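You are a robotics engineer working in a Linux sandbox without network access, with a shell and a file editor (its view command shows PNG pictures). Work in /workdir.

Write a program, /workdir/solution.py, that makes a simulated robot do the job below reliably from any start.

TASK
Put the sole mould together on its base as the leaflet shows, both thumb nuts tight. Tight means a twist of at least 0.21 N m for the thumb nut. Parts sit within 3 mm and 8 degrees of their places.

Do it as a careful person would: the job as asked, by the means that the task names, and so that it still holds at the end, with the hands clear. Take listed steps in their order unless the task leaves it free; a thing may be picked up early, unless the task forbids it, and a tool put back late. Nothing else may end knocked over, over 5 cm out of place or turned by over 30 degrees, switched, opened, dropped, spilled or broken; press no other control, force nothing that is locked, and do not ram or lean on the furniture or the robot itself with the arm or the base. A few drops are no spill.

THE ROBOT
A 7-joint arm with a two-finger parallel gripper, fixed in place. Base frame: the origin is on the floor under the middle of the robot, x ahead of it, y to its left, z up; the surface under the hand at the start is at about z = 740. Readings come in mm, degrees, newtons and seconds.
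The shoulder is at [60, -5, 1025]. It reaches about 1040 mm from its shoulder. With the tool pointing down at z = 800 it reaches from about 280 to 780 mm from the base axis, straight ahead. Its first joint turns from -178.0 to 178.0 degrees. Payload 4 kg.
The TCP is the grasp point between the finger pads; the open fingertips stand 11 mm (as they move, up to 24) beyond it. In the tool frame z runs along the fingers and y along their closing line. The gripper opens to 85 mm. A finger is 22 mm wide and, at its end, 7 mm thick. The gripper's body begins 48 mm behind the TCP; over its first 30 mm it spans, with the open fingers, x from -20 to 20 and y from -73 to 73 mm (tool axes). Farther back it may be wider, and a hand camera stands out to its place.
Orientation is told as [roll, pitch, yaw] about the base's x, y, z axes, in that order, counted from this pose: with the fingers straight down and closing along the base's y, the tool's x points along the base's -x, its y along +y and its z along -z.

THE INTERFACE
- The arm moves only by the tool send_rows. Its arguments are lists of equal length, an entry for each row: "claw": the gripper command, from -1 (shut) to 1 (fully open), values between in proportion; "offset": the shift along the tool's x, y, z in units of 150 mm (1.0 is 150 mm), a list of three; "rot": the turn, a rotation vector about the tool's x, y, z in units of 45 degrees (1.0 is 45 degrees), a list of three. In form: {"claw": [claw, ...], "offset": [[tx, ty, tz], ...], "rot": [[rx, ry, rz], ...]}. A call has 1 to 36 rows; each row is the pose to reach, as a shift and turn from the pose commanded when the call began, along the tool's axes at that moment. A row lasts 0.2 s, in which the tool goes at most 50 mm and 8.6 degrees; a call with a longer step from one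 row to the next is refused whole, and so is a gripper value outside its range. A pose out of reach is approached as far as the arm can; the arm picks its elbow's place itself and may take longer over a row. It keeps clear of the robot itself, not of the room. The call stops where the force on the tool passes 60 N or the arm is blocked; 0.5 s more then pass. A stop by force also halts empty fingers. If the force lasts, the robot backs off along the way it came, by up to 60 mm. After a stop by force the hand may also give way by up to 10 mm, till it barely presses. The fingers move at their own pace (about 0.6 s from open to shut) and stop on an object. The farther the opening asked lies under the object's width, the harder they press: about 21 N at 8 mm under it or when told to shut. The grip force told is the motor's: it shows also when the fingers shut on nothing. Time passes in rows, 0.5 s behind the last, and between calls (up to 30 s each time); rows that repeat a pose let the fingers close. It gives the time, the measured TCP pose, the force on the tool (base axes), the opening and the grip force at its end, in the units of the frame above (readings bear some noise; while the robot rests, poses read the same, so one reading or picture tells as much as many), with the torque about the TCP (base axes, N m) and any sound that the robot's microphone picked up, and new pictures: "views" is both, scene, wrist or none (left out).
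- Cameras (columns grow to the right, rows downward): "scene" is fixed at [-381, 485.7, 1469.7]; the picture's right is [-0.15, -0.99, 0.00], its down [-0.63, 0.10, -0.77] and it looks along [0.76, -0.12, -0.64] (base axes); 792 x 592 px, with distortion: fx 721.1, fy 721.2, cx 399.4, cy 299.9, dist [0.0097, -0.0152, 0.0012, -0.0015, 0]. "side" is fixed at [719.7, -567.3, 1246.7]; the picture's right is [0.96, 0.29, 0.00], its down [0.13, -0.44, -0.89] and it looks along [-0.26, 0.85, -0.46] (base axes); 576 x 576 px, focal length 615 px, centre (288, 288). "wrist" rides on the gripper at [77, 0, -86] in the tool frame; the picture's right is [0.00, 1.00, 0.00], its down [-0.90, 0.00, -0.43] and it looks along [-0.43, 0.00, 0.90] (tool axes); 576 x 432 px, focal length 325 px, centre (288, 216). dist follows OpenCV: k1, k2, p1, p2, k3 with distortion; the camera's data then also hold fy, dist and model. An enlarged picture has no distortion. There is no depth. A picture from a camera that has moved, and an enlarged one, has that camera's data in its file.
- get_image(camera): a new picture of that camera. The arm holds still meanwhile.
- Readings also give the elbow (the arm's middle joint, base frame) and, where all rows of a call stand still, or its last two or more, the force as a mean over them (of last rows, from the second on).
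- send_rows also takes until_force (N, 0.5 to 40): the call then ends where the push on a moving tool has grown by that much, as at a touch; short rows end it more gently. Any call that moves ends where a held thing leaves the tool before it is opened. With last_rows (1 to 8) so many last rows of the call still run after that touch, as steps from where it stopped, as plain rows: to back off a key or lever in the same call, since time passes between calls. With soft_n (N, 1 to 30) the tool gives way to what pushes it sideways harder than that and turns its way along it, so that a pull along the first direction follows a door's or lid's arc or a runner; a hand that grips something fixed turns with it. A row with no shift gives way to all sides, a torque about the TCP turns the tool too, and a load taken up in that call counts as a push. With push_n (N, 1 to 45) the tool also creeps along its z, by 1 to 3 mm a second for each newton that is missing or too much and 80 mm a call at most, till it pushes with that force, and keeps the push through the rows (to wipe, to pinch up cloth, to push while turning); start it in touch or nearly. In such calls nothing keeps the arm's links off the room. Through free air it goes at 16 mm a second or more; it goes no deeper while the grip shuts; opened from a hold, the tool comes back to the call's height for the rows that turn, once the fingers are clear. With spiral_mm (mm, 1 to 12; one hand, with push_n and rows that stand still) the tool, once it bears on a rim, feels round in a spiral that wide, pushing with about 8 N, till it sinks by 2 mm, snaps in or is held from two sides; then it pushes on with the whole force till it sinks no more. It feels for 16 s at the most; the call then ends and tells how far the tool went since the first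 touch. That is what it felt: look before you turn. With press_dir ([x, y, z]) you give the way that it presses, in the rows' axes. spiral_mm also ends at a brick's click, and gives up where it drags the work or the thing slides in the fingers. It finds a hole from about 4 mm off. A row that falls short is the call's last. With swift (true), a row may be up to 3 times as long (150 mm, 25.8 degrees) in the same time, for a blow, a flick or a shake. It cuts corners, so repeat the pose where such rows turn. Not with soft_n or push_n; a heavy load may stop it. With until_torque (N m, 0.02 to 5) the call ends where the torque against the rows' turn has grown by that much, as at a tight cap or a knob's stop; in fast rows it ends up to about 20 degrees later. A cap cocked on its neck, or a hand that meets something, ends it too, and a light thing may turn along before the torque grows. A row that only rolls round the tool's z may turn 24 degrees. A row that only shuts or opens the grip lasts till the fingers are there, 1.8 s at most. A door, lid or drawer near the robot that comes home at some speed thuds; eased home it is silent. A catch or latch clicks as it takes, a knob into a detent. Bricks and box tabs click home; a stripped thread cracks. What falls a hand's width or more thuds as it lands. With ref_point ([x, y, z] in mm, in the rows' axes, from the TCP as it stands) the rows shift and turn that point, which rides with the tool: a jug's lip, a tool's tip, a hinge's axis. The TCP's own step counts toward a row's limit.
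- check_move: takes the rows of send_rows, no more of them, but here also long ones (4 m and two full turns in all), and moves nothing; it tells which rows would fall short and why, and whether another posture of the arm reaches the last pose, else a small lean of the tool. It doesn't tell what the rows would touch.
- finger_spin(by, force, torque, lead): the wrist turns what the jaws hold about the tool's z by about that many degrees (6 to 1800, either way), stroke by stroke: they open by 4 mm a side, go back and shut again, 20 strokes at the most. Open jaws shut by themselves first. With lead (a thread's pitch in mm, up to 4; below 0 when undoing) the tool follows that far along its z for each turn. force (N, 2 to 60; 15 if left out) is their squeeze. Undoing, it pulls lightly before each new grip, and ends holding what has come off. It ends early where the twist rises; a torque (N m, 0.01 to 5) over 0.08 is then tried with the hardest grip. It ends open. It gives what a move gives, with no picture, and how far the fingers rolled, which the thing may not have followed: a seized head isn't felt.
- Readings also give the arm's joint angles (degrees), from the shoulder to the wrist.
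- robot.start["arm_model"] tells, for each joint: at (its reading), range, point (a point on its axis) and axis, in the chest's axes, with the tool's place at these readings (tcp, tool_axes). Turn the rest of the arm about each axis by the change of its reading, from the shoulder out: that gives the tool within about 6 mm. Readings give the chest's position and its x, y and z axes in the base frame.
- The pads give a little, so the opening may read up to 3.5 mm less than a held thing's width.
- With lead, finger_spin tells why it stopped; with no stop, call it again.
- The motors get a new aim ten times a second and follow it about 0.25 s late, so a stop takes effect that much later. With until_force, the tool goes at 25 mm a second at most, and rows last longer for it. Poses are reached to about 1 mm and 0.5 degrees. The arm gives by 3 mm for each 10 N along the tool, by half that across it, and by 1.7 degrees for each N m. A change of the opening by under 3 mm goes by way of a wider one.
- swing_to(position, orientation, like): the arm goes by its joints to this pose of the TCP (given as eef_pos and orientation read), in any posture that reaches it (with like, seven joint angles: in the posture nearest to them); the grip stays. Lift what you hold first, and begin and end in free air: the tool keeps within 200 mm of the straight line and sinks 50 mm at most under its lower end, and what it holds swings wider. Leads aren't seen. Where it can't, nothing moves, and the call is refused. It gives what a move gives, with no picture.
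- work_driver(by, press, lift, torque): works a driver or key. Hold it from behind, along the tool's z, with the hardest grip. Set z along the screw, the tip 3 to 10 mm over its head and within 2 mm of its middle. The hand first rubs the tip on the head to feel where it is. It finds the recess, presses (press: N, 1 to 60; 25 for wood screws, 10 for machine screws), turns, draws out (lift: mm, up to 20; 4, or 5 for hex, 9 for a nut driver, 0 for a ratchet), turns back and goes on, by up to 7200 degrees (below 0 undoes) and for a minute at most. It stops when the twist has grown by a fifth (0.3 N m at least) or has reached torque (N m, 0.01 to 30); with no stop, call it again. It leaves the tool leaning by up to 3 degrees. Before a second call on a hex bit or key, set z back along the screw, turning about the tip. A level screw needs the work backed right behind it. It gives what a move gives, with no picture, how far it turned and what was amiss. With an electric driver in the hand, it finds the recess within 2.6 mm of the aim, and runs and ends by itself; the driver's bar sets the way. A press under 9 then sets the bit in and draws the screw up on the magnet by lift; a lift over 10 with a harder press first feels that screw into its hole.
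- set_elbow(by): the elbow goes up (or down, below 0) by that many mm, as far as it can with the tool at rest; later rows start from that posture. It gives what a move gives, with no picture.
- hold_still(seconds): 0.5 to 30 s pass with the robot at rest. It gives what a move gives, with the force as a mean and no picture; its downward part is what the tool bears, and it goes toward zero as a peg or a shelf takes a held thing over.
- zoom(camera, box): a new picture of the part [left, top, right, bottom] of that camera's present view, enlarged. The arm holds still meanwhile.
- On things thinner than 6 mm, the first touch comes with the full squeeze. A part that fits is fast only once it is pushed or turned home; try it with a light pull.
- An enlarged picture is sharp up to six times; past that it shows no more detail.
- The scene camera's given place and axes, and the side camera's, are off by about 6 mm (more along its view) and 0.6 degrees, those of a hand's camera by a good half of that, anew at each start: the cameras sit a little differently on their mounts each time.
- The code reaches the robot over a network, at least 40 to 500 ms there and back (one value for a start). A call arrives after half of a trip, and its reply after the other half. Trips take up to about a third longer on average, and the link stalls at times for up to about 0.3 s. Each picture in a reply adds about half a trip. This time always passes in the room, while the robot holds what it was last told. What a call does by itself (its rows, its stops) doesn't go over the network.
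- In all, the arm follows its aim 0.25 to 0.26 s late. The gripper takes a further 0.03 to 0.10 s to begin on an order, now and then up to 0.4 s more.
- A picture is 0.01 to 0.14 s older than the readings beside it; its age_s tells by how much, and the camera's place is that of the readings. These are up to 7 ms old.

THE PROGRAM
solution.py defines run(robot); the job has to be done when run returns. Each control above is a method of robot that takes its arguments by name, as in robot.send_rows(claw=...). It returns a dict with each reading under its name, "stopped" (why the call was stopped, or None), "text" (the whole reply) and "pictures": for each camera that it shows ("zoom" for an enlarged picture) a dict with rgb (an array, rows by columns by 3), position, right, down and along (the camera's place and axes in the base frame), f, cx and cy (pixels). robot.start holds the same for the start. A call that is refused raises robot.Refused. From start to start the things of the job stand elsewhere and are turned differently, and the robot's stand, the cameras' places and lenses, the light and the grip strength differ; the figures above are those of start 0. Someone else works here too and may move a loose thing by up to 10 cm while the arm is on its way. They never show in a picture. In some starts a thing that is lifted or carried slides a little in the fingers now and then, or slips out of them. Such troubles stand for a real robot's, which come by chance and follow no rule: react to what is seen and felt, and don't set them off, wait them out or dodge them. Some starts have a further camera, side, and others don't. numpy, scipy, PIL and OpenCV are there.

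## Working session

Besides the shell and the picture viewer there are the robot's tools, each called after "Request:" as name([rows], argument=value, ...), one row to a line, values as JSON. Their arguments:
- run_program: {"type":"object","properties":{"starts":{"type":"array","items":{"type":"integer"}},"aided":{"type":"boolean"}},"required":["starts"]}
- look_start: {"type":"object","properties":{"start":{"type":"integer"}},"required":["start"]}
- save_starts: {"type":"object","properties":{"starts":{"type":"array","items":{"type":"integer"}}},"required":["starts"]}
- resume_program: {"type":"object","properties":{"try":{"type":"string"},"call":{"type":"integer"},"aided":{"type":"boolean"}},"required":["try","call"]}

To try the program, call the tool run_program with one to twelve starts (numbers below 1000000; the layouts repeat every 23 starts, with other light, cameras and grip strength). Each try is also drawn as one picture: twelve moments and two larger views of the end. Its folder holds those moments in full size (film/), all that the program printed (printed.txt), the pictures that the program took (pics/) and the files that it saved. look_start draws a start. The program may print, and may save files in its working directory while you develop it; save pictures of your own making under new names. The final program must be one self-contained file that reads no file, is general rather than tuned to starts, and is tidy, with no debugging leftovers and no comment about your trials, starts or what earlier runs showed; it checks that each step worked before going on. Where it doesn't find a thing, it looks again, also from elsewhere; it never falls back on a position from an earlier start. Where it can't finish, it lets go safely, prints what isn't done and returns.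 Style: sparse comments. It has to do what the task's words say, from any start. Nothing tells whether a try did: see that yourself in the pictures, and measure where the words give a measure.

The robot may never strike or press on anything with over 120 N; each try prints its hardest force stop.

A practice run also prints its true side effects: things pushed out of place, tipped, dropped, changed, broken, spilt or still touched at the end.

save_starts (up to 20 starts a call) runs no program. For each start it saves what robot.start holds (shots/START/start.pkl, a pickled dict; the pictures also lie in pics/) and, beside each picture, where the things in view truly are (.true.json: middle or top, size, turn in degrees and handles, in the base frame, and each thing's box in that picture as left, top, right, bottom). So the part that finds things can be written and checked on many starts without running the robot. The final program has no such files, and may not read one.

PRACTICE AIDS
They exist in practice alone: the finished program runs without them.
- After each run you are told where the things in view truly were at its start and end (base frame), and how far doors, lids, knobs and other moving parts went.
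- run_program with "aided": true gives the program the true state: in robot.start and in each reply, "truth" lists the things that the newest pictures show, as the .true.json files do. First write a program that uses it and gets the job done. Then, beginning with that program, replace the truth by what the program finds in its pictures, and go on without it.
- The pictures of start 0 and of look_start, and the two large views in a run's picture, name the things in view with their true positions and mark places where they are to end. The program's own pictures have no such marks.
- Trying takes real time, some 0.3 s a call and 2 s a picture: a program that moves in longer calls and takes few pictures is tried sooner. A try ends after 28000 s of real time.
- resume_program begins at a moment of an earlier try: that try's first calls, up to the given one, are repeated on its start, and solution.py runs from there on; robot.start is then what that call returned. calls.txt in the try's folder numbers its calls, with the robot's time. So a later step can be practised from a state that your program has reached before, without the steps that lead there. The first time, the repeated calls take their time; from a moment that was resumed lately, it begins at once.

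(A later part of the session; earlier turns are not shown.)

```bash
cd /workdir/dev; cat f_job.py; cat dbg.py m1.py
```

```text
# ---------------------------------------------------------------- the job

ANY_HEIGHT = LEVEL + [0, 0, 6, 0, 0, 0]
SEARCH_ORDER = (RACK, LID, RED, BLUE, WAIST, BALL, HEEL, TOE, NUT, BUSH, CORE, PLUG, PIN, WASHER)
CARRY_HEIGHT = 84
THREAD, PITCH, TIGHT = 6.0, 1.25, 0.25
ASIDE = [np.zeros(2)] * 2 + [*disc(0.8)[::8], *disc(1.6)[3::6], *disc(2.5)[::4]]


class Job:
    def __init__(self, robot):
        self.robot, self.arm = robot, Arm(robot)
        self.mount, self.light, self.table = np.eye(4), None, 740.0
        self.things, self.held = [], None
        self.ground = np.zeros((441, 421), np.uint8)

    # ------------------------------------------------------------ moving and looking

    def hanging(self, T):
        """How far the fingers, or what they hold, reach under the TCP."""
        points = [[0, 0, 26]]
        if self.arm.load:
            points += [p for prism in self.held.shape.prisms for z in (prism.low, prism.high)
                       for p in apply(self.held.place, lifted(prism.outline, z))]
        return T[2, 3] - apply(T, points)[:, 2].min()

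    def clear(self, T):
        """The pose, raised till it clears all that is on the table."""
        return raised(T, max(0, self.table + CARRY_HEIGHT + self.hanging(T) - T[2, 3]))

    def move(self, goal, opening=None):
        arm = self.arm
        for _ in range(3):
            stops = [self.clear(T) for T in (arm.aim, goal) if self.clear(T)[2, 3] > T[2, 3] + 1]
            short = arm.follow(arm.route([*stops, goal], 24 if arm.load else 42), opening)
            if arm.reply['stopped']:
                raise Trouble('the arm was stopped on its way')
            arm.lift_elbow()
            if not short:
                break

    def look(self):
        reply = self.robot.get_image(camera='wrist')
        view = View(reply['pictures']['wrist'], self.arm.width, self.mount, self.light)
        self.light = view.light
        self.arm.agree_with(view.tool)
        return view

    def look_from(self, T):
        self.move(self.clear(T))
        if not self.arm.load and self.arm.opening < 85:
            self.arm.grip(85)
        return self.look()

    def sweep(self, height=230):
        """Pictures of the whole table, to both sides till it ends."""
        views, start = [], azimuth(self.robot.start['eef_pos'])
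        for way in (1, -1):
            for k in range(way < 0, 6):
                angle, rings = np.clip(start + 30 * way * k, -100, 100), [(400, 25), (620, 33)]
                pair = [self.look_from(tool_pose(polar(r, angle, self.table + height), 0, tilt))
                        for r, tilt in rings[::1 - k % 2 * 2]]
                views += pair
                ahead = np.array([polar(r, angle + way * a, self.table) for r in range(300, 850, 20) for a in (20, 25)])
                if way * angle == 100 or max(sample(view.colour('table'), view.project(ahead)).mean() for view in pair) < 0.04:
                    break
        return views

    def look_round(self, place):
        return [self.look_from(vantage(place, 270, roll, tilt)) for roll, tilt in ((-70, 0), (0, 16), (70, 0))]

    # ------------------------------------------------------------ keeping stock

    def survey(self):
        for height in (230, 190, 270):
            views = self.sweep(height)
            try:
                self.find_base(views)
                return self.take_stock(views)
            except Trouble as trouble:
                print(f'Looking again: {trouble}.')
        raise Trouble('the base was not found')

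    def find_base(self, views):
        fits = [fit for view in views for fit in find(view, BASE, self.table, ANY_HEIGHT)]
        if not fits:
            raise Trouble('the base is not in sight')
        pose, close = max(fits, key=lambda f: f.quality * f.seen).pose, []
        for roll, tilt in ((-105, 0), (-35, 25), (35, 0), (105, 20), (0, 12)):
            view = self.look_from(vantage(apply(pose, [0, 0, PLATE]), 250, roll, tilt))
            for fit in find(view, BASE, pose[2, 3], ANY_HEIGHT, pose[:3, 3], 130)[:1]:
                close.append(Fit(view, BASE, fit.pose, [9, 9, 9, 2, 2, 2], span=2))
                pose = flat(*fit.pose[:2, 3], self.table, heading(fit.pose))
        close = [fit for fit in close if apart(fit.pose, pose) < 25]
        if len(close) < 3:
            raise Trouble('the base is not seen clearly')
        mount, pose, miss = calibrate(close)
        if miss > 0.7:
            raise Trouble('the views of the base disagree')
        self.mount, self.table, self.base = mount, pose[2, 3], Thing(BASE, pose)
        self.things = [self.base]
        views += [fit.view for fit in close]
        for view in views:
            view.remount(self.mount)

    def of(self, shape, loose=True):
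        return [t for t in self.things if t.shape is shape and not (loose and t.host)]

    def missing(self, shape):
        wanted = max(1, sum(step[0] is shape for step in STEPS))
        return wanted > len(self.of(shape, False)) + bool(self.arm.load and self.held.shape is shape)

    def taken(self, pose):
        """Whether a known thing lies there."""
        return any(cv2.pointPolygonTest(t.shape.face.outline.astype(np.float32), apply(inv(t.pose), pose[:3, 3])[:2].tolist(), True) > -3
                   for t in self.things if t.shape is not RACK or pose[2, 3] < self.table + 2)

    def floor(self, shape, pose):
        """The height under which a part in a hole is out of sight."""
        return self.table + 20 if shape is PIN and pose[2, 3] > self.table + 2 else 0

    def take_stock(self, views):
        """Adds the parts that are still missing, and what is seen of the table."""
        for shape in SEARCH_ORDER:
            for rack in self.of(RACK):
                for T in (rack.pose @ shift(*slot) for slot in RACKED.get(shape, ())):
                    if self.missing(shape) and not self.taken(T) and any(
                            find(view, shape, T[2, 3], near=T[:3, 3], within=4, floor=self.floor(shape, T)) for view in views):
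                        self.things.append(Thing(shape, T))
            fits = []
            for view in views:
                if self.missing(shape):
                    fits += find(view, shape, self.table)
                    for fit in fits:
                        if fit.quality * fit.seen > 0.85 and self.missing(shape) and not self.taken(fit.pose):
                            self.things.append(Thing(shape, fit.pose))
            for fit in sorted(fits, key=lambda f: -f.quality * f.seen):
                if self.missing(shape) and not self.taken(fit.pose):
                    self.things.append(Thing(shape, fit.pose))
        for view in views:
            _, uv = plan_view(view, GROUND_LOW, GROUND_LOW + GROUND_CELL * (np.array(self.ground.shape[::-1]) - 1), GROUND_CELL, self.table)
            self.ground |= sample(view.colour('table'), uv) > 0.7
        for thing in self.things:
            outline = (footprint(thing.shape.face, thing.pose)[0] - GROUND_LOW) / GROUND_CELL
            cv2.fillPoly(self.ground, [np.round(outline).astype(np.int32)], 1)
        solid = cv2.morphologyEx(self.ground, cv2.MORPH_CLOSE, np.ones((9, 9)))
        self.off_table = cv2.distanceTransform(1 - solid, cv2.DIST_L2, 3) * GROUND_CELL
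        self.note('stock')

    def review(self, views):
        """Forgets the loose things that the views show to be gone, and looks for all that is missing."""
        for thing in [t for t in self.things if not t.host and t is not self.base]:
            fits = [Fit(view, thing.shape, thing.pose, floor=self.floor(thing.shape, thing.pose)) for view in views]
            fits = [fit for fit in fits if fit.seen > 0.7 and norm(fit.pose[:3, 3] - fit.view.eye) < 400]
            if fits and not any(fit.quality > 0.5 and fit.looks_right() for fit in fits):
                self.things.remove(thing)
        self.take_stock(views)

    def search(self, shape):
        """Looks for a part, first round the hand and then all over the table."""
        self.review(self.look_round(np.r_[self.arm.pose[:2, 3], self.table]))
        for height in (190, 240):
            if not self.of(shape):
                self.review(self.sweep(height))
        if not self.of(shape):
            raise Stuck(f'the {shape.name} was not found')

    def relief(self, pose, without=None):
        return Relief([t for t in self.things if t is not without], pose[:3, 3], self.table, self.off_table)

    def spot(self, thing, view, within):
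        """Looks for a loose thing round its last place and takes over what is seen."""
        pose, others = thing.pose, [t for t in self.of(thing.shape) if t is not thing]
        fits = find(view, thing.shape, pose[2, 3], near=pose[:3, 3], within=within, floor=self.floor(thing.shape, pose))
        fits = [fit for fit in fits if all(apart(fit.pose, t.pose) > 10 for t in others)]
        if fits:
            thing.place = min((fits[0].pose @ spin for spin in headings(thing.shape)), key=lambda T: abs(heading(inv(pose) @ T)))
        return bool(fits)

    def screen(self, view, thing):
        """The pixels in which the fingers, their load or other parts of the mould hide the thing."""
        bodies = [t for t in self.things if t.host and t is not thing]
        if self.arm.load:
            bodies.append(Thing(self.held.shape, view.tool @ self.held.place))
        return view.hidden(bodies, thing.pose[2, 3] + thing.shape.face.high)

    def track(self, thing, view, least=0.06):
        """Renews the pose of the base or of a part on it; tells whether the view shows it well enough for that."""
        fit = Fit(view, thing.shape, thing.pose, hidden=self.screen(view, thing), span=2 if thing.host else 3)
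        self.note('track', fit, thing)
        if fit.quality < 0.6 or fit.seen < least:
            return False
        change = unscrew(inv(thing.pose) @ fit.pose)
        trust = 1 if norm(change[:2]) > 2 else np.clip(2.5 * fit.seen, 0.4, 0.9)
        thing.place = thing.place @ screw(trust * change)
        return True

    def track_base(self, view):
        """Makes sure of the base's pose, from other sides if need be; tells whether this view did."""
        if self.track(self.base, view):
            return True
        for roll, x, y in ((0, 0, 80), (0, 0, -80), (-60, 0, 0), (60, 0, 0)):
            T = self.clear(flat(*view.tool[:3, 3], 0) @ turn(z=roll) @ shift(*-view.tool[:3, 3]) @ view.tool @ shift(x, y))
            if strain(T) < 1 and self.track(self.base, self.look_from(T)):
                return False
        raise Trouble('the base is not where it was')

    # ------------------------------------------------------------ handling

    def take(self, thing, seat):
        """Grips the thing so that it can go to the seat; tells whether there was such a grip."""
        arm, shape = self.arm, thing.shape
        for _ in range(3):
            before = thing.pose
            plan = Plan(shape, before, self.relief(before), seat, self.relief(seat, thing))
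            direct = plan.cost < 10
            if not direct:
                plan = Plan(shape, before, self.relief(before))
            self.note('plan', plan, direct)
            if plan.cost > BARRED:
                raise Trouble(f'the {shape.name} is out of reach')
            view = self.look_from(raised(plan.pick(before), 110 if shape.reach > 50 else 75))
            if not self.spot(thing, view, 8) and not (before[2, 3] < self.table + 2 and self.spot(thing, view, 130)):
                self.things.remove(thing)
                raise Trouble(f'the {shape.name} is not where it was')
            self.note('seen', view, thing, before)
            if apart(before, thing.pose) < 8 and (not shape.turns or abs(heading(inv(before) @ thing.pose)) < 8):
                break
        pick = plan.pick(thing.pose)
        arm.line(raised(pick, 40), opening=plan.opening)
        if arm.line(pick, step=3, until_force=5) and arm.pose[2, 3] > pick[2, 3] + 3:
            raise Trouble(f'the fingers met something beside the {shape.name}')
        arm.grip(0)
        self.note('grip', pick)
        if not -4.5 < arm.width - plan.width < 5:
            arm.grip(plan.opening)
            raise Trouble(f'the fingers missed the {shape.name}')
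        self.things.remove(thing)
        self.held = Thing(shape, inv(arm.pose) @ thing.pose @ plan.spin)
        arm.load = arm.width
        return direct

    def see_held(self, view):
        """Renews the held part's place in the fingers, in which it may have slid or swung."""
        shape, hold, slack = self.held.shape, self.held.place, [2, 2, 0.7, 1.5, 1.5, 3]
        best = Fit(view, shape, view.tool @ hold, slack)
        self.note('held', best, hold)
        pads, merit = shift(z=tip_reach(self.arm.width) - 6), best.support + 0.1
        for x, z, angle in product((0, -4, 4), (0, 2.5, 5, 8), (0, -6, 6, -13, 13)):
            doubt = 0.01 * (abs(x) + z) + 0.005 * abs(angle)
            if merit < 1 - doubt:
                fit = Fit(view, shape, view.tool @ shift(x, 0, z) @ pads @ turn(y=angle) @ inv(pads) @ hold, slack)
                if fit.support - doubt > merit:
                    best, merit = fit, fit.support - doubt
                    self.note('slid', best, hold)
        self.held.place = inv(view.tool) @ best.pose

    def lower(self, goal, touches):
        """Lowers the held part by light touches, each a little aside of the last; gives how far it stays over the goal."""
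        arm, entry = self.arm, self.held.shape.entry
        self.move(raised(goal, max(self.clear(goal)[2, 3], arm.aim[2, 3]) - goal[2, 3]))
        for height in (entry + 10, entry + 5):
            arm.line(raised(goal, height), step=10)
        centre, lowest, misses = np.zeros(2), entry, 0
        while misses < touches:
            aside = centre + ASIDE[misses]
            arm.line(shift(*aside, -3) @ goal, step=1.1, until_force=3.5)
            height = arm.pose[2, 3] - goal[2, 3]
            self.note('down', goal, aside)
            if height < 2:
                break
            centre, lowest, misses = (aside, height, 1) if height < lowest - 2.5 else (centre, lowest, misses + 1)
            if misses < touches:
                arm.follow([raised(arm.aim, 2.5), shift(*centre + ASIDE[misses], height + 2.5) @ goal], until_force=20)
        return height

    def let_go(self, gap):
        arm = self.arm
        arm.line(raised(arm.aim, max(0, arm.pose[2, 3] - arm.aim[2, 3] - 0.5)))
        arm.grip(arm.load + gap + 1)
        arm.line(raised(arm.aim, 70))

    def set_down(self, seat=None):
        """Puts the held part on a free place of the table, so that it can go on to the seat from there."""
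        arm, shape, hold = self.arm, self.held.shape, self.held.place
        places = [polar(r, a, self.table) for r in range(440, 660, 35) for a in range(-100, 101, 4)]
        places = [p for p in places if self.relief(shift(*p)).room(shape.reach + 35)]
        options = []
        for p in sorted(places, key=lambda p: norm(p - arm.pose[:3, 3]) + 0.3 * abs(radius(p) - 540))[:12:3]:
            relief = self.relief(shift(*p))
            for yaw in range(0, 360 // shape.turns, 30) if shape.turns else (0,):
                cost, pose, gap = drop_off(shape, flat(*p, yaw), hold, arm.load, relief)
                if cost < BARRED and seat is not None:
                    cost += Plan(shape, pose, relief, seat, self.relief(seat)).cost
                options.append((cost, pose, gap))
            if min(option[0] for option in options) < 5:
                break
        if not options:
            raise Stuck(f'there is no room for the {shape.name}')
        cost, pose, gap = min(options, key=lambda option: option[0])
        self.note('setdown', cost, unscrew(pose))
        self.see_held(self.look_from(pose @ inv(hold)))
        goal = pose @ inv(self.held.place)
        self.move(self.clear(goal))
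        arm.line(raised(goal, -5), step=5, until_force=5)
        self.let_go(gap)
        self.things.append(Thing(shape, pose))

    def put_in(self, shape, host, offset):
        """Brings a part to its seat on the host and leaves it there."""
        arm = self.arm
        if not self.of(shape):
            self.search(shape)
        thing = min(self.of(shape), key=lambda t: radius(t.pose[:3, 3]))
        if not self.take(thing, host.pose @ offset):
            self.set_down(host.pose @ offset)
            if not self.take(self.things[-1], host.pose @ offset):
                raise Trouble(f'no grip takes the {shape.name} to its seat')
        for touches in (8, 16, 28):
            cost, seat, gap = drop_off(shape, host.pose @ offset, self.held.place, arm.load, self.relief(host.pose))
            place = inv(host.pose) @ seat
            view = self.look_from(seat @ inv(self.held.place))
            self.see_held(view)
            if not self.track_base(view):
                view = self.look_from(host.pose @ place @ inv(self.held.place))
                self.see_held(view)
            if host is not self.base:
                self.track(host, view)
            if self.lower(host.pose @ place @ inv(self.held.place), touches) < min(2 + touches / 8, shape.entry - 3):
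                break
        else:
            raise Trouble(f'the {shape.name} does not go in')
        self.let_go(gap)
        thing = Thing(shape, place, host)
        self.things.append(thing)
        self.confirm(thing)
        return thing

    def confirm(self, thing):
        """Checks by sight that a part has stayed in its seat."""
        place = thing.pose[:3, 3]
        for T in (self.arm.aim, vantage(place, 190, -60, 8), vantage(place, 190, 60, 8)):
            view = self.look_from(T)
            self.track(self.base, view)
            height = 4 if thing.shape is NUT else 0.7
            fit = Fit(view, thing.shape, thing.pose, [1, 1, height, 1, 1, 1], self.screen(view, thing), floor=self.table + PLATE)
            self.note('placed', fit, thing)
            if fit.quality > 0.5 and apart(fit.pose, thing.pose) < 2.5:
                return
        raise Stuck(f'the {thing.shape.name} is not in its seat')

    def tighten(self, nut):
        """Runs the nut down stroke by stroke, till the twist shows that it is tight."""
        arm = self.arm
        centre = shift(*nut.pose[:3, 3])
        cost, angle, grip = stroke(centre, self.relief(centre))
        self.note('stroke', cost, angle, slant(grip @ DOWN), roll_of(centre @ grip))
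        if cost > BARRED:
            raise Stuck('a thumb nut is out of reach')
        self.move(self.clear(centre @ grip), 46)
        arm.line(raised(centre @ grip, 3), step=5, until_force=8)
        bearing, tries = False, 0
        for _ in range(int(12 * 360 / angle)):
            fit = Fit(self.look(), NUT, centre, [0.3, 0.3, 3, 0.01, 0.01, 1])
            self.note('nut', fit, nut)
            if fit.quality > 0.5:
                centre = raised(centre, fit.pose[2, 3] - centre[2, 3])
            arm.line(centre @ grip)
            arm.grip(0)
            if not 23 < arm.width < 31:
                raise Trouble('the fingers missed the thumb nut')
            if bearing:
                twists = []
                for turned in range(3, 31, 3):
                    arm.follow([centre @ turn(z=-turned) @ grip], until_force=40)
                    twists.append(arm.reply['wrist_torque'][2])
                    if twists[-1] > 0.5:
                        break
                self.note('twists', twists, arm.width, arm.reply['grip_force'], arm.force)
                bearing = max(twists) > 0.13
                tries += bearing
                if tries == 2 and slant(grip @ DOWN) < 1:
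                    arm.read(self.robot.finger_spin(by=60, force=30, torque=0.4, lead=1.25)); arm.resync()
                    self.note('spin', arm.reply['text'].splitlines()[-4:], arm.reply['stopped'], arm.reply['wrist_torque'])
                    arm.opening = 46
                    turned = -heading(arm.pose @ inv(centre @ grip))
            else:
                arc = [centre @ shift(z=-PITCH * a / 360) @ turn(z=-a) @ grip for a in np.arange(0, angle + 1, 7.5)]
                bearing = arm.follow(arc[1:], until_torque=0.14)
                turned = -heading(arm.pose @ inv(arc[0])) % 360
                self.note('turned', arc[-1], round(turned), arm.reply['wrist_torque'], arm.reply['joint angles'][2::4])
            arm.grip(46)
            if tries == 3:
                break
            arm.follow([centre @ turn(z=-a) @ grip for a in np.linspace(turned, 0, int(abs(turned) / 22) + 2)[1:]] + [centre @ grip], swift=True)
            arm.lift_elbow()
        arm.line(raised(arm.aim, 70))
        self.look()

    def recover(self):
        arm = self.arm
        self.move(self.clear(arm.aim))
        if arm.load:
            self.set_down()
        self.review(self.look_round(np.r_[arm.pose[:2, 3], self.table]))

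    def do(self, shape, host, offset):
        for _ in range(6):
            try:
                if shape is not NUT:
                    return self.put_in(shape, self.of(host, False)[0], offset)
                return self.tighten(self.put_in(shape, self.base, raised(offset, THREAD)))
            except Trouble as trouble:
                print(f'Trying again: {trouble}.')
                self.recover()
        raise Stuck(f'the {shape.name} could not be put in')

    def note(self, *args):
        pass


import pickle, time, sys
np.set_printoptions(precision=1, suppress=True, linewidth=220)
LOG = []
_vi = View.__init__
def _init(self, picture, width, mount, light=None):
    _vi(self, picture, width, mount, light); self.n = len(LOG)
    LOG.append(self.n)
    pickle.dump(dict(pic=picture, width=width, mount=mount, light=light), open(f'v{self.n:03d}.pkl', 'wb'))
View.__init__ = _init
CALLS = [0]
class Counting:
    def __init__(self, robot): self._r = robot; self.start = robot.start; self.Refused = robot.Refused
    def __getattr__(self, name):
        f = getattr(self._r, name)
        def g(**k):
            r = f(**k); CALLS[0] += 1
            st = r.get('stopped')
            extra = [l for l in r['text'].splitlines() if l != st and any(w in l.lower() for w in ('sound', 'short', 'reach', 'heard'))]
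            if st and 'as much as was asked' not in st or extra: log('    !', CALLS[0], name, st, extra, r.get('eef_pos'))
            return r
        return g
def log(*a):
    with open('log.txt', 'a') as f: _print(*a, file=f)
_print = print
def print(*a):
    _print(CALLS[0], *a); log('>>>', CALLS[0], *a)
FITS = []
def note(self, what, *a):
    arm = self.arm; tag = f'{CALLS[0]:3d} {what:7s}'
    if a and isinstance(a[0], Fit):
        f = a[0]; ref = a[1].pose if isinstance(a[1], Thing) else f.view.tool @ a[1]
        FITS.append(dict(what=what, n=f.view.n, shape=f.shape.name, guess=ref, pose=f.pose, q=f.quality, load=arm.load)); pickle.dump(FITS, open('fits.pkl', 'wb'))
        extra = ('F', arm.force, np.array(arm.reply['wrist_torque']) * 100, 'w', arm.width) if what == 'held' else ()
        log(tag, f'v{f.view.n} {f.shape.name} q{f.quality:.2f} u{f.support:.2f} s{f.seen:.2f}', unscrew(inv(ref) @ f.pose), *extra)
    elif what == 'plan':
        p = a[0]; log(tag, f'cost {p.cost:.2f} w{p.width} tilt {slant(p.grip @ DOWN):.0f} lean {np.degrees(np.arcsin(p.grip[2, 1])):.0f} open {p.opening}', '' if a[1] else 'RELAY')
    elif what == 'seen':
        log(tag, f'v{a[0].n}', a[1].shape.name, unscrew(inv(a[2]) @ a[1].pose)[[0, 1, 5]], a[1].pose[:3, 3])
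    elif what == 'stock':
        log(tag, f'v{len(LOG)}', 'missing', [s.name for s in SEARCH_ORDER if self.missing(s)]); save_state(self, f'c{CALLS[0]}')
    elif a and isinstance(a[0], np.ndarray) and a[0].shape == (4, 4):
        log(tag, 'err', arm.pose[:3, 3] - a[0][:3, 3], unscrew(inv(a[0]) @ arm.pose)[3:], 'F', arm.force, 'w', arm.width, arm.reply['grip_force'], 't', arm.reply['t'], *a[1:])
    else: log(tag, *a)
Job.note = note
SHAPES = {s.name: s for s in list(globals().values()) if isinstance(s, Shape)}
def save_state(job, step):
    d = {k: v for k, v in job.__dict__.items() if k not in ('robot', 'arm', 'things', 'base', 'off_table', 'views', 'held')}
    d['arm'] = {k: v for k, v in job.arm.__dict__.items() if k not in ('robot', 'reply')}
    d['reply'] = {k: v for k, v in job.arm.reply.items() if k != 'pictures'}
    d['things'] = [(t.shape.name, t.place, job.things.index(t.host) if t.host else None) for t in job.things]
    d['calls'] = CALLS[0]; d['step'] = step
    pickle.dump(d, open(f'state{step}.pkl', 'wb'))
def load_state(robot):
    import base64, zlib
    d = pickle.loads(zlib.decompress(base64.b64decode(STATE)))
    job = Job.__new__(Job); job.robot = robot; job.arm = Arm.__new__(Arm); job.arm.__dict__.update(d.pop('arm')); job.arm.robot = robot; job.arm.reply = d.pop('reply')
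    T = d.pop('things'); job.things = [Thing(SHAPES[n], p) for n, p, h in T]; job.held = None
    for t, (n, p, h) in zip(job.things, T): t.host = None if h is None else job.things[h]
    job.base = job.things[0]; CALLS[0] = d.pop('calls'); step = d.pop('step'); job.__dict__.update(d)
    job.take_stock([])
    return job, step
STATE = None
STATE = None
def run(robot):
    t0 = time.time()
    job = Job(Counting(robot))
    job.survey(); log('mount', unscrew(job.mount), 'base', unscrew(job.base.pose))
    bad = 0
    for k in range(18):
        save_state(job, k); log('==', k, STEPS[k][0].name, round(time.time() - t0))
        try:
            job.do(*STEPS[k])
        except (Stuck, Trouble, IndexError) as e:
            print('STUCK', k, e); bad += 1
            if bad > 2 or job.arm.load: break
    print('end', round(time.time() - t0))
```

```bash
cd /workdir; ls; ls runs | tail -40; cat tmp/lib.py; cat tmp/anom.py; cat dev/e8.py dev/ed.py; nproc; free -g
```

```text
dev
pics
runs
shots
solution.py
start0
tmp
009_start2
009_start5
009_start7
009_start9
010_start0
011_start0
012_start0
013_start0
014_start0
015_start1
015_start19
015_start2
015_start4
016_start1
017_start1
018_start1
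018_start19
018_start2
018_start4
019_start1
019_start24
019_start47
020_start1
020_start47
021_start0
021_start1
021_start10
021_start11
021_start12
021_start13
021_start3
021_start5
021_start6
021_start7
021_start8
021_start9
022_start14
022_start16
022_start17
022_start18
import pickle,sys,time,glob
src=''.join(open('/workdir/dev/'+f).read() for f in ('a_base.py','b_arm.py','c_shapes.py','d_vision.py','e_plan.py','f_job.py'))
exec(compile(src,'lib','exec'))
from mont import mont
np.set_printoptions(precision=2,suppress=True,linewidth=200)
def paint(view,rgb,bodies=(),s=1,hand=True,hidden=None):
    im=cv2.resize(rgb[...,::-1],None,fx=s,fy=s,interpolation=cv2.INTER_CUBIC)
    if hand:
        for c in cv2.findContours(view.hand,cv2.RETR_LIST,cv2.CHAIN_APPROX_NONE)[0]: cv2.polylines(im,[(c*s).astype(np.int32)],True,(255,255,0))
    for shape,T in bodies:
        e,_=view.edges(shape,T,view.hand if hidden is None else hidden)
        for u,k in zip(view.project(apply(T,e[:,:3]))*s-.5,e[:,6]):
            cv2.circle(im,(int(u[0]*16),int(u[1]*16)),10,[(0,0,255),(255,0,255),(0,255,255)][int(k)],-1,cv2.LINE_AA,4)
    return im
M0=screw([2.22,0.09,4.52,0.05,0,0.12])
def load(run,n):
    d=pickle.load(open(sorted(glob.glob(f'/workdir/runs/{run}*'))[0]+f'/v{n:03d}.pkl','rb')); v=View(d['pic'],d['width'],d['mount'],d['light']); v.rgb=d['pic']['rgb']; return v
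def crop(f,size=380,zoom=1.3,marks=True):
    v,s=f.view,f.shape
    c=v.project(apply(f.pose,[0,0,s.height/2])); h=int(max(20,max(s.reach,s.height*.4)*v.f/norm(v.eye-f.pose[:3,3])*zoom)); k=size/2/h
    A=np.array([[k,0,size/2-k*(c[0]-.5)-.5],[0,k,size/2-k*(c[1]-.5)-.5]])
    im=cv2.warpAffine(v.rgb[...,::-1],A,(size,size),flags=cv2.INTER_CUBIC)
    P=lambda u:tuple((((u-c)*k+size/2-.5)*16).astype(int).tolist())
    if hasattr(f,'points'):
        for u,m,ok in zip(v.project(apply(f.pose,f.points)),f.marks,f.found):
            if ok and marks: cv2.line(im,P(u),P(m),(0,255,0),1,cv2.LINE_AA,4)
            cv2.circle(im,P(u),16,(0,0,255) if ok else (255,0,0),-1,cv2.LINE_AA,4)
    cv2.putText(im,f'{f.quality:.2f}',(5,size-8),0,.6,(255,255,255),2)
    return im
SH={s.name:s for s in list(globals().values()) if isinstance(s,Shape)}
def fits(run):
    return pickle.load(open(sorted(glob.glob(f'/workdir/runs/{run}*'))[0]+'/fits.pkl','rb'))
def show(v,shape,T,size=380,zoom=1.3,text='',hidden=None,floor=0):
    f=Fit.__new__(Fit); f.view,f.shape,f.pose,f.quality=v,shape,T,0
    e,_=v.edges(shape,T,v.hidden() if hidden is None else hidden,floor); f.points=e[:,:3]; f.found=np.ones(len(e),bool); f.marks=np.zeros((len(e),2))
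    im=crop(f,size,zoom,False); im[-28:,:60]=0; cv2.putText(im,text,(5,size-8),0,.5,(255,255,255),1); return im
import sys,re,glob
def nums(s): return [float(x) for x in re.findall(r'-?\d+\.?\d*',s)]
for d in sys.argv[1:]:
    print('#####',d)
    step=''; shown=True
    for l in open(d+'/log.txt'):
        l=l.rstrip(); w=l.split(); show=False
        if l.startswith('=='): step=l; shown=False; continue
        if l.startswith(('    !','>>>','mount')): show='torque grew' not in l and 'it sank' not in l
        elif len(w)>1:
            k=w[1]; br=re.findall(r'\[([^\]]*)\]',l)
            q=float(re.search(r' q(\d\.\d+)',l).group(1)) if re.search(r' q(\d\.\d+)',l) else 1
            if k=='held': v=nums(br[0]); show=q<(0.4 if 'pin' in l else 0.7) or max(map(abs,v[:3]))>1.8 or max(map(abs,v[3:]))>2.5
            elif k=='placed': v=nums(br[0]); show=q<0.55 or max(map(abs,v[:3]))>2.2
            elif k=='track': v=nums(br[0]); show=(q<0.6 and ' s0.0' not in l) or (max(map(abs,v[:2]))>1.6 and q>0.6)
            elif k=='seen': v=nums(br[0]); show=max(map(abs,v[:2]))>3
            elif k=='down': show=abs(nums(br[0])[2])>1.8
            elif k=='grip': show=max(map(abs,nums(br[0])))>2.3
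            elif k=='plan': show=float(w[3])>5 or 'RELAY' in l
            elif k=='stock': show='[]' not in l
            elif k in('turned','twist'): show=False
            else: show=True
        if show:
            if not shown: print(step); shown=True
            print(re.sub(r'  +',' ',l.replace('; the commanded pose is now the measured one',''))[:170])
def run(robot):
    job = Job(Counting(robot)); arm = job.arm
    job.survey()
    rng = np.random.default_rng(int(abs(robot.start['eef_pos'][0]) * 10))
    out = []
    for k in (4, 5, 6, 0, 7, 1, 13, 2, 16, 3, 14, 17, 10, 12):
        shape = STEPS[k][0]
        try:
            thing = min(job.of(shape), key=lambda t: radius(t.pose[:3, 3]))
            job.take(thing, job.base.pose @ shift(z=40))
            a = arm.aim[:3, 3]; b = apply(job.base.pose, [rng.uniform(-70, 70), rng.uniform(-30, 30), 0])
            p = a + (b - a) * min(1, rng.uniform(0.1, 1.6)); p = polar(min(radius(p), 680), azimuth(p), 0)
            T = job.clear(tool_pose(p + [0, 0, 780], rng.choice([-80, 80]), rng.uniform(0, 45) if shape.reach < 50 else 0))
            job.move(T)
            arm.load = 0
            arm.follow([shift(*rng.normal(0, 8, 2)) @ T] * 3, 85)
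            truth = robot.get_image(camera='scene')['truth']
            views = job.look_round(np.r_[p[:2], job.table]); truth2 = arm.robot._r.get_image(camera='wrist')['truth']
            out.append(dict(shape=shape.name, at=p, views=[v.n for v in views], truth=truth + truth2,
                            things=[(t.shape.name, t.pose) for t in job.things], table=job.table, ground=job.ground))
            known = [t.pose[:2, 3] for t in job.of(shape)] + [o['c'] for o in out[:-1] if o['shape'] == shape.name and 'c' in o]
            c = [o for o in truth + truth2 if o['name'].split()[-1] == shape.name.split()[-1] and all(norm(o['centre'][:2] - q) > 14 for q in known)]
            if c:
                o = min(c, key=lambda o: norm(o['centre'][:2] - p[:2])); out[-1].update(c=np.array(o['centre'][:2]), true=o)
                log('drop', shape.name, np.array(o['centre']), 'tilt', o['tilt'], 'went', round(norm(o['centre'][:2] - p[:2])))
                if shape in (PIN, PLUG, NUT, CORE):
                    v = job.look_from(vantage(np.array(o['centre']), 170, 0, 16)); u = v.project(np.array(o['centre'])); h = 30 * v.f / norm(v.eye - o['centre'])
                    z = robot.zoom(camera='wrist', box=[int(max(0, u[0] - h)), int(max(0, u[1] - h)), int(min(576, u[0] + h)), int(min(432, u[1] + h))])
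                    cv2.imwrite(f'zoom{k}.png', z['pictures']['zoom']['rgb'][..., ::-1]); out[-1]['close'] = v.n
            pickle.dump(out, open('drops.pkl', 'wb'))
        except (Trouble, Stuck, ValueError, robot.Refused) as e:
            log('fail', shape.name, e); arm.load = 0; arm.resync(); job.move(job.clear(arm.aim), 85)
import re
def sub(f,a,b,n=1):
    s=open('/workdir/dev/'+f).read(); assert a in s,(f,a); open('/workdir/dev/'+f,'w').write(s.replace(a,b,n))
def swap(f,name,new):
    """replace a def/class (by name) with new text"""
    s=open('/workdir/dev/'+f).read()
    m=re.search(r'^( *)(def|class) '+name+r'\b.*?(?=^\1\S|^ {0,3}\S|\Z)' if False else r'^( *)(def|class) '+name+r'\b',s,re.M); assert m,name
    ind=len(m.group(1)); lines=s[m.start():].split('\n'); k=1
    while k<len(lines) and (not lines[k].strip() or len(lines[k])-len(lines[k].lstrip())>ind): k+=1
    while not lines[k-1].strip(): k-=1
    open('/workdir/dev/'+f,'w').write(s[:m.start()]+new.strip('\n')+'\n'+'\n'.join(lines[k:]))
2
               total        used        free      shared  buff/cache   available
Mem:               3           0           3           0           0           3
Swap:              0           0           0
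```

View /workdir/start0/pics/000_scene.png

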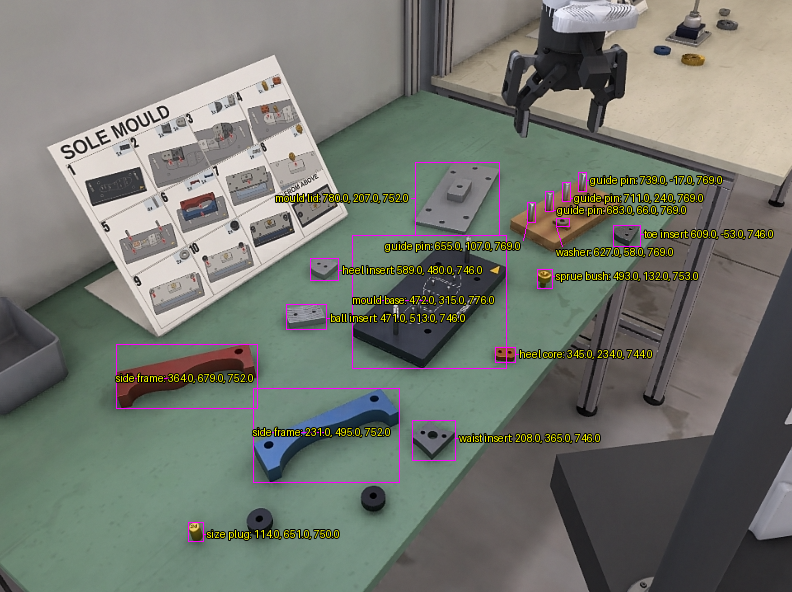

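```bash
cd /workdir; for s in 0 3 6 8 13 11; do echo "## $s"; grep -E "twists|spin|stroke" runs/021_start$s/log.txt | cut -c1-260 | head -14; done; echo; grep -E " nut  | turned " runs/021_start0/log.txt | cut -c1-200 | head -32
```

```text
## 0
369 stroke  1.0 180 0.0 71.27620188078367
493 twists  [0.1, 0.32, 0.32, 0.3, 0.22, 0.21, 0.25, 0.17, 0.18, 0.13] 27.9 21.1 [-3.2 -1.   0.5]
508 twists  [-0.07, 0.2, 0.35, 0.35, 0.19, 0.23, 0.23, 0.22, 0.23, 0.13] 27.9 20.4 [ 0.3 -0.1  0.9]
509 spin    ['chest position: [-0.1, 0.1, 1024.7]', 'chest axes: [[1.0, 0.0, 0.0], [0.0, 1.0, 0.0], [0.0, 0.0, 1.0]]', 'fingers rolled: 60.0', 'strokes: 1'] None [0.0, 0.0, 0.02]
525 twists  [0.0, -0.03, 0.29, 0.36, 0.31, 0.25, 0.24, 0.2, 0.23, 0.2] 28.4 20.3 [-0.8 -0.1  2.7]
560 stroke  1.0 180 8.537736462515939e-07 78.533565492685
690 twists  [0.02, -0.03, -0.01, 0.18, 0.24, 0.24, 0.36, 0.38, 0.28, 0.3] 26.8 20.3 [ 0.9 -0.4 -3.1]
705 twists  [0.15, 0.11, 0.11, 0.01, 0.02, -0.04, -0.05, 0.29, 0.32, 0.34] 26.8 21.0 [-0.1  0.1  0.1]
706 spin    ['chest position: [-0.1, 0.1, 1024.7]', 'chest axes: [[1.0, 0.0, 0.0], [0.0, 1.0, 0.0], [0.0, 0.0, 1.0]]', 'fingers rolled: 60.0', 'strokes: 1'] None [0.01, 0.02, 0.01]
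722 twists  [0.17, 0.15, 0.07, 0.01, 0.04, 0.02, -0.04, 0.15, 0.36, 0.33] 26.5 20.3 [ 0.5 -0.5  2.5]
## 3
404 stroke  1.0 180 0.0 70.65124431580767
531 twists  [0.2, 0.21, 0.28, 0.32, 0.32, 0.41, 0.52] 25.7 31.1 [3.1 2.1 0.5]
546 twists  [0.1, 0.0, -0.02, -0.06, -0.08, 0.27, 0.47, 0.42, 0.35, 0.38] 27.4 30.7 [-0.4  0.6  2.1]
547 spin    ['chest position: [0.2, 0.0, 1024.7]', 'chest axes: [[1.0, 0.0, 0.0], [0.0, 1.0, 0.0], [0.0, 0.0, 1.0]]', 'fingers rolled: 60.0', 'strokes: 2'] None [-0.01, -0.02, 0.0]
561 twists  [0.14, 0.08, 0.08, -0.02, -0.04, -0.1, 0.29, 0.52] 26.0 30.9 [ 2.3 -0.4  0.3]
582 stroke  1.1021738800094572 180 0.0 53.15285920501117
711 twists  [0.06, 0.24, 0.22, 0.22, 0.17, 0.1, 0.12, 0.06, 0.01, -0.08] 26.5 31.0 [-3.3 -1.6  0.1]
726 twists  [0.29, 0.33, 0.26, 0.3, 0.26, 0.22, 0.11, 0.12, 0.08, 0.05] 27.0 30.3 [ 0.2  0.4 -1.1]
    ! 727 finger_spin the twist at the wrist rose to the torque asked for [] [327.4, 621.8, 823.7]
727 spin    ['chest axes: [[1.0, 0.0, 0.0], [0.0, 1.0, 0.0], [0.0, 0.0, 1.0]]', 'fingers rolled: 11.0', 'strokes: 2', 'stopped: the twist at the wrist rose to the torque asked for'] the twist at the wrist rose to the torque asked for [0.0, -0.02, 0.02]
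743 twists  [0.37, 0.44, 0.42, 0.36, 0.34, 0.31, 0.26, 0.23, 0.15, 0.11] 27.7 30.7 [-2.4 -1.7 -0.6]
## 6
491 stroke  1.0 180 0.0 79.20232410796837
610 twists  [0.19, 0.26, 0.33, 0.41, 0.47, 0.51] 26.0 43.1 [-2.  -2.4  1. ]
622 twists  [0.1, 0.02, -0.02, -0.07, 0.22, 0.46, 0.58] 26.4 36.9 [-2.2 -2.   2.2]
    ! 623 finger_spin the twist at the wrist rose to the torque asked for [] [518.4, 393.9, 824.2]
623 spin    ['chest axes: [[1.0, 0.0, 0.0], [0.0, 1.0, 0.0], [0.0, 0.0, 1.0]]', 'fingers rolled: 1.0', 'strokes: 2', 'stopped: the twist at the wrist rose to the torque asked for'] the twist at the wrist rose to the torque asked for [0.0, 0.0, 0.0]
637 twists  [0.21, 0.16, 0.1, 0.05, -0.04, -0.06, 0.24, 0.61] 26.2 42.9 [-1.2 -0.2  0. ]
672 stroke  1.0 180 0.0 75.60407375796103
802 twists  [0.11, 0.08, 0.02, -0.16, 0.08, 0.14, 0.19, 0.29, 0.37, 0.38] 25.8 42.5 [2.5 2.9 2.1]
817 twists  [0.38, 0.35, 0.26, 0.18, 0.14, 0.11, 0.03, -0.04, -0.11, 0.26] 26.1 42.7 [ 2.5  1.2 -1.5]
    ! 818 finger_spin the twist at the wrist rose to the torque asked for [] [391.7, 559.0, 823.9]
818 spin    ['chest axes: [[1.0, 0.0, 0.0], [0.0, 1.0, 0.0], [0.0, 0.0, 1.0]]', 'fingers rolled: 1.0', 'strokes: 2', 'stopped: the twist at the wrist rose to the torque asked for'] the twist at the wrist rose to the torque asked for [-0.04, 0.01, -0.04]
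825 twists  [0.51] 27.6 42.6 [0.3 0.6 0.3]
## 8
458 stroke  1.0 180 0.0 81.06299435116273
588 twists  [0.16, 0.14, 0.16, 0.11, 0.06, 0.03, -0.04, -0.05, -0.02, 0.2] 25.8 23.8 [3.1 2.9 0.4]
603 twists  [0.16, 0.18, 0.2, 0.12, 0.09, 0.05, 0.03, 0.02, -0.08, 0.18] 26.0 23.5 [2.2 0.8 0. ]
    ! 604 finger_spin the twist at the wrist rose to the torque asked for [] [398.9, 465.8, 822.8]
604 spin    ['chest axes: [[1.0, 0.0, 0.0], [0.0, 1.0, 0.0], [0.0, 0.0, 1.0]]', 'fingers rolled: 2.0', 'strokes: 2', 'stopped: the twist at the wrist rose to the torque asked for'] the twist at the wrist rose to the torque asked for [-0.03, -0.03, -0.02]
620 twists  [0.33, 0.32, 0.32, 0.24, 0.24, 0.15, 0.18, 0.13, 0.1, 0.04] 27.6 23.9 [ 0.4 -0.9 -0.2]
647 stroke  1.0 180 0.0 83.86212842664816
777 twists  [0.13, 0.22, 0.21, 0.17, 0.21, 0.11, 0.1, 0.07, 0.08, 0.05] 27.1 23.9 [1.7 0.7 1.4]
793 twists  [0.36, 0.35, 0.27, 0.25, 0.22, 0.22, 0.15, 0.16, 0.1, 0.08] 27.8 23.9 [ 1.8  0.7 -1.1]
    ! 794 finger_spin the twist at the wrist rose to the torque asked for [] [591.4, 387.6, 823.7]
794 spin    ['chest axes: [[1.0, 0.0, 0.0], [0.0, 1.0, 0.0], [0.0, 0.0, 1.0]]', 'fingers rolled: 11.0', 'strokes: 2', 'stopped: the twist at the wrist rose to the torque asked for'] the twist at the wrist rose to the torque asked for [0.03, 0.03, -0.03]
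810 twists  [-0.09, 0.2, 0.38, 0.29, 0.33, 0.28, 0.22, 0.23, 0.2, 0.17] 27.9 23.5 [-0.1 -0.6  0.6]
## 13
341 stroke  1.0 180 0.0 73.4071079938841
470 twists  [0.02, -0.02, -0.11, 0.15, 0.14, 0.21, 0.25, 0.29, 0.4, 0.3] 26.2 22.5 [0.4 0.9 1. ]
485 twists  [0.13, 0.09, 0.09, 0.04, -0.01, -0.04, -0.06, 0.05, 0.35, 0.25] 26.3 21.6 [0.4 1.1 1.6]
486 spin    ['chest position: [0.1, -0.1, 1024.8]', 'chest axes: [[1.0, 0.0, 0.0], [0.0, 1.0, 0.0], [0.0, 0.0, 1.0]]', 'fingers rolled: 60.0', 'strokes: 1'] None [0.04, 0.03, -0.02]
502 twists  [0.15, 0.07, 0.08, 0.05, 0.04, -0.06, -0.03, -0.08, 0.26, 0.23] 26.5 21.5 [0.8 1.5 0. ]
537 stroke  2.2505580058566848 120 7.999999999999981 60.84930398515746
682 twists  [0.02, 0.11, 0.14, 0.22, 0.29, 0.34, 0.31, 0.27, 0.29, 0.2] 27.6 21.9 [-1.5  0.2  0.2]
697 twists  [0.07, 0.05, 0.0, -0.06, -0.09, 0.15, 0.32, 0.29, 0.21, 0.23] 27.2 21.7 [ 0.3 -0.1 -0.9]
713 twists  [0.02, 0.04, -0.01, -0.04, -0.09, 0.12, 0.33, 0.32, 0.31, 0.26] 27.0 21.5 [1.4 1.1 0. ]
## 11
811 stroke  2.077408207650933 135 8.000000000000027 62.72906789446375
944 twists  [0.01, -0.06, -0.12, 0.11, 0.18, 0.21, 0.25, 0.36, 0.36, 0.32] 27.0 22.6 [-1.3  0.2  0.2]
959 twists  [0.09, 0.06, 0.09, 0.0, -0.02, -0.06, -0.08, 0.05, 0.29, 0.32] 26.2 20.5 [-1.7 -0.3  0.1]
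975 twists  [0.17, 0.09, 0.11, 0.02, -0.01, 0.01, -0.13, 0.09, 0.34, 0.35] 26.4 23.2 [ 1.2  1.  -0.3]
996 stroke  1.0 180 0.0 78.56848197047492
1119 twists  [0.16, 0.21, 0.12, 0.1, 0.11, 0.04, -0.01, -0.02, -0.08, -0.09] 26.0 22.7 [-0.7 -0.2  0.3]
1134 twists  [0.21, 0.17, 0.12, 0.12, 0.07, 0.06, 0.0, -0.01, -0.09, -0.12] 25.9 23.0 [ 3.6 -0.7 -1.5]
1135 spin    ['chest position: [0.1, -0.1, 1024.8]', 'chest axes: [[1.0, 0.0, 0.0], [0.0, 1.0, 0.0], [0.0, 0.0, 1.0]]', 'fingers rolled: 60.0', 'strokes: 2'] None [0.02, -0.01, 0.05]
1151 twists  [0.34, 0.28, 0.28, 0.19, 0.2, 0.19, 0.13, 0.12, 0.06, 0.01] 27.8 22.4 [ 0.5  0.5 -1. ]

373 nut     v76 thumb nut q0.94 u0.88 s1.00 [  0.2   0.5   1.5   0.    0.  -32.1]
377 turned  err [-0.6  1.4  0.5] [ 0.1 -0.2  0.2] F [-1.8  1.4  0.4] w 27.2 20.6 t 731.1 180 [0.03, 0.04, 0.03] [18.2, -95.9]
382 nut     v77 thumb nut q0.95 u0.90 s1.00 [  0.2   0.2   0.7   0.    0.  -32.1]
386 turned  err [-0.6  0.5  0.2] [ 0.1 -0.2  0.1] F [-1.3  0.3  3.4] w 26.9 20.9 t 748.8 180 [-0.01, 0.02, 0.03] [38.3, -82.5]
391 nut     v78 thumb nut q0.95 u0.90 s1.00 [  0.2   0.5   0.1   0.    0.  -32.1]
395 turned  err [-0.3  1.2 -0.8] [ 0.1 -0.1  0.3] F [-0.4  2.3  0.4] w 26.1 21.3 t 766.7 180 [0.13, 0.01, 0.04] [36.5, -83.7]
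400 nut     v79 thumb nut q0.93 u0.87 s1.00 [  0.4   0.3  -0.7   0.    0.  -32.1]
404 turned  err [-0.5  0.9  0.6] [ 0.1 -0.3  0.2] F [-0.8  1.3  3.2] w 25.7 20.9 t 784.2 180 [-0.04, 0.0, 0.03] [33.4, -85.5]
409 nut     v80 thumb nut q0.92 u0.85 s1.00 [  0.5   0.5  -1.5   0.    0.  -32.1]
413 turned  err [-0.5  2.5 -0.6] [ 0.  -0.3  0. ] F [-1.2  3.3  0.2] w 26.0 20.3 t 801.9 180 [0.09, -0.03, 0.03] [36.3, -83.3]
418 nut     v81 thumb nut q0.93 u0.89 s1.00 [  0.5   0.4  -2.    0.    0.  -32.1]
422 turned  err [-0.4  1.7 -0.2] [ 0.  -0.3  0. ] F [-1.5  3.8 -0.4] w 25.5 20.5 t 821.0 180 [0.2, 0.0, 0.02] [39.4, -81.2]
427 nut     v82 thumb nut q0.93 u0.90 s1.00 [  0.3   0.3  -2.2   0.    0.  -32.1]
431 turned  err [-0.8  2.  -0.9] [ 0.1 -0.2  0.1] F [-2.1  2.2  0. ] w 25.5 20.8 t 840.1 180 [0.05, 0.14, -0.02] [34.8, -84.5]
436 nut     v83 thumb nut q0.90 u0.87 s1.00 [  0.1   0.5  -3.1   0.    0.  -32.1]
440 turned  err [-1.1  1.9 -0.7] [ 0.  -0.5  0.2] F [-1.1  2.9  0.6] w 26.0 21.0 t 857.5 180 [0.03, 0.03, -0.02] [32.6, -85.5]
445 nut     v84 thumb nut q0.93 u0.90 s1.00 [  0.3   0.4  -3.7   0.    0.  -32.1]
449 turned  err [-0.6  0.9  0.2] [ 0.1 -0.1  0.1] F [-0.8  0.   2.6] w 25.9 21.0 t 876.0 180 [-0.04, 0.03, -0.02] [36.1, -83.6]
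454 nut     v85 thumb nut q0.93 u0.87 s1.00 [  0.2   0.4  -4.4   0.    0.  -32.1]
458 turned  err [-0.8  1.5 -0.5] [-0.1  0.  -0.1] F [-3.   2.2 -0.4] w 26.0 21.2 t 893.7 180 [0.02, -0.01, 0.04] [36.3, -83.4]
463 nut     v86 thumb nut q0.81 u0.81 s1.00 [  0.3   0.4  -5.1   0.    0.  -32.1]
467 turned  err [-0.9  1.8  0.2] [ 0.1 -0.2 -0.1] F [-1.9  3.3  0.5] w 25.7 20.6 t 911.5 180 [0.16, -0.05, 0.07] [34.3, -84.4]
472 nut     v87 thumb nut q0.89 u0.85 s1.00 [  0.3   0.4  -5.8   0.    0.  -32.1]
476 turned  err [-0.5  1.6 -0.6] [-0.2 -0.3 -2.2] F [-2.3  0.  -0.4] w 25.8 20.3 t 929.5 178 [0.05, 0.01, -0.16] [36.7, -80.5]
481 nut     v88 thumb nut q0.84 u0.91 s1.00 [  0.2   0.5  -6.2   0.    0.  -32.1]
496 nut     v89 thumb nut q0.90 u0.94 s1.00 [  0.2   0.4  -6.1   0.    0.  -32.1]
513 nut     v90 thumb nut q0.82 u0.90 s1.00 [  0.3   0.4  -6.1   0.    0.  -32.1]
564 nut     v95 thumb nut q0.92 u0.93 s1.00 [  0.7  -0.1   2.4   0.    0.  -17.2]
568 turned  err [ 0.6  0.2 -0.4] [-0.1  0.1 -0.1] F [ 1.4  2.9 -1.9] w 25.8 20.3 t 1071.7 180 [-0.03, -0.02, -0.02] [36.3, -78.3]
573 nut     v96 thumb nut q0.94 u0.94 s1.00 [  0.6   0.1   1.4   0.    0.  -17.2]
577 turned  err [0.5 0.2 0.9] [-0.   0.1  0.2] F [ 2.8  2.9 -0.6] w 26.0 20.8 t 1090.1 180 [-0.02, 0.11, 0.03] [35.1, -79.4]
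582 nut     v97 thumb nut q0.91 u0.92 s1.00 [  0.6   0.2   0.9   0.    0.  -17.2]
```

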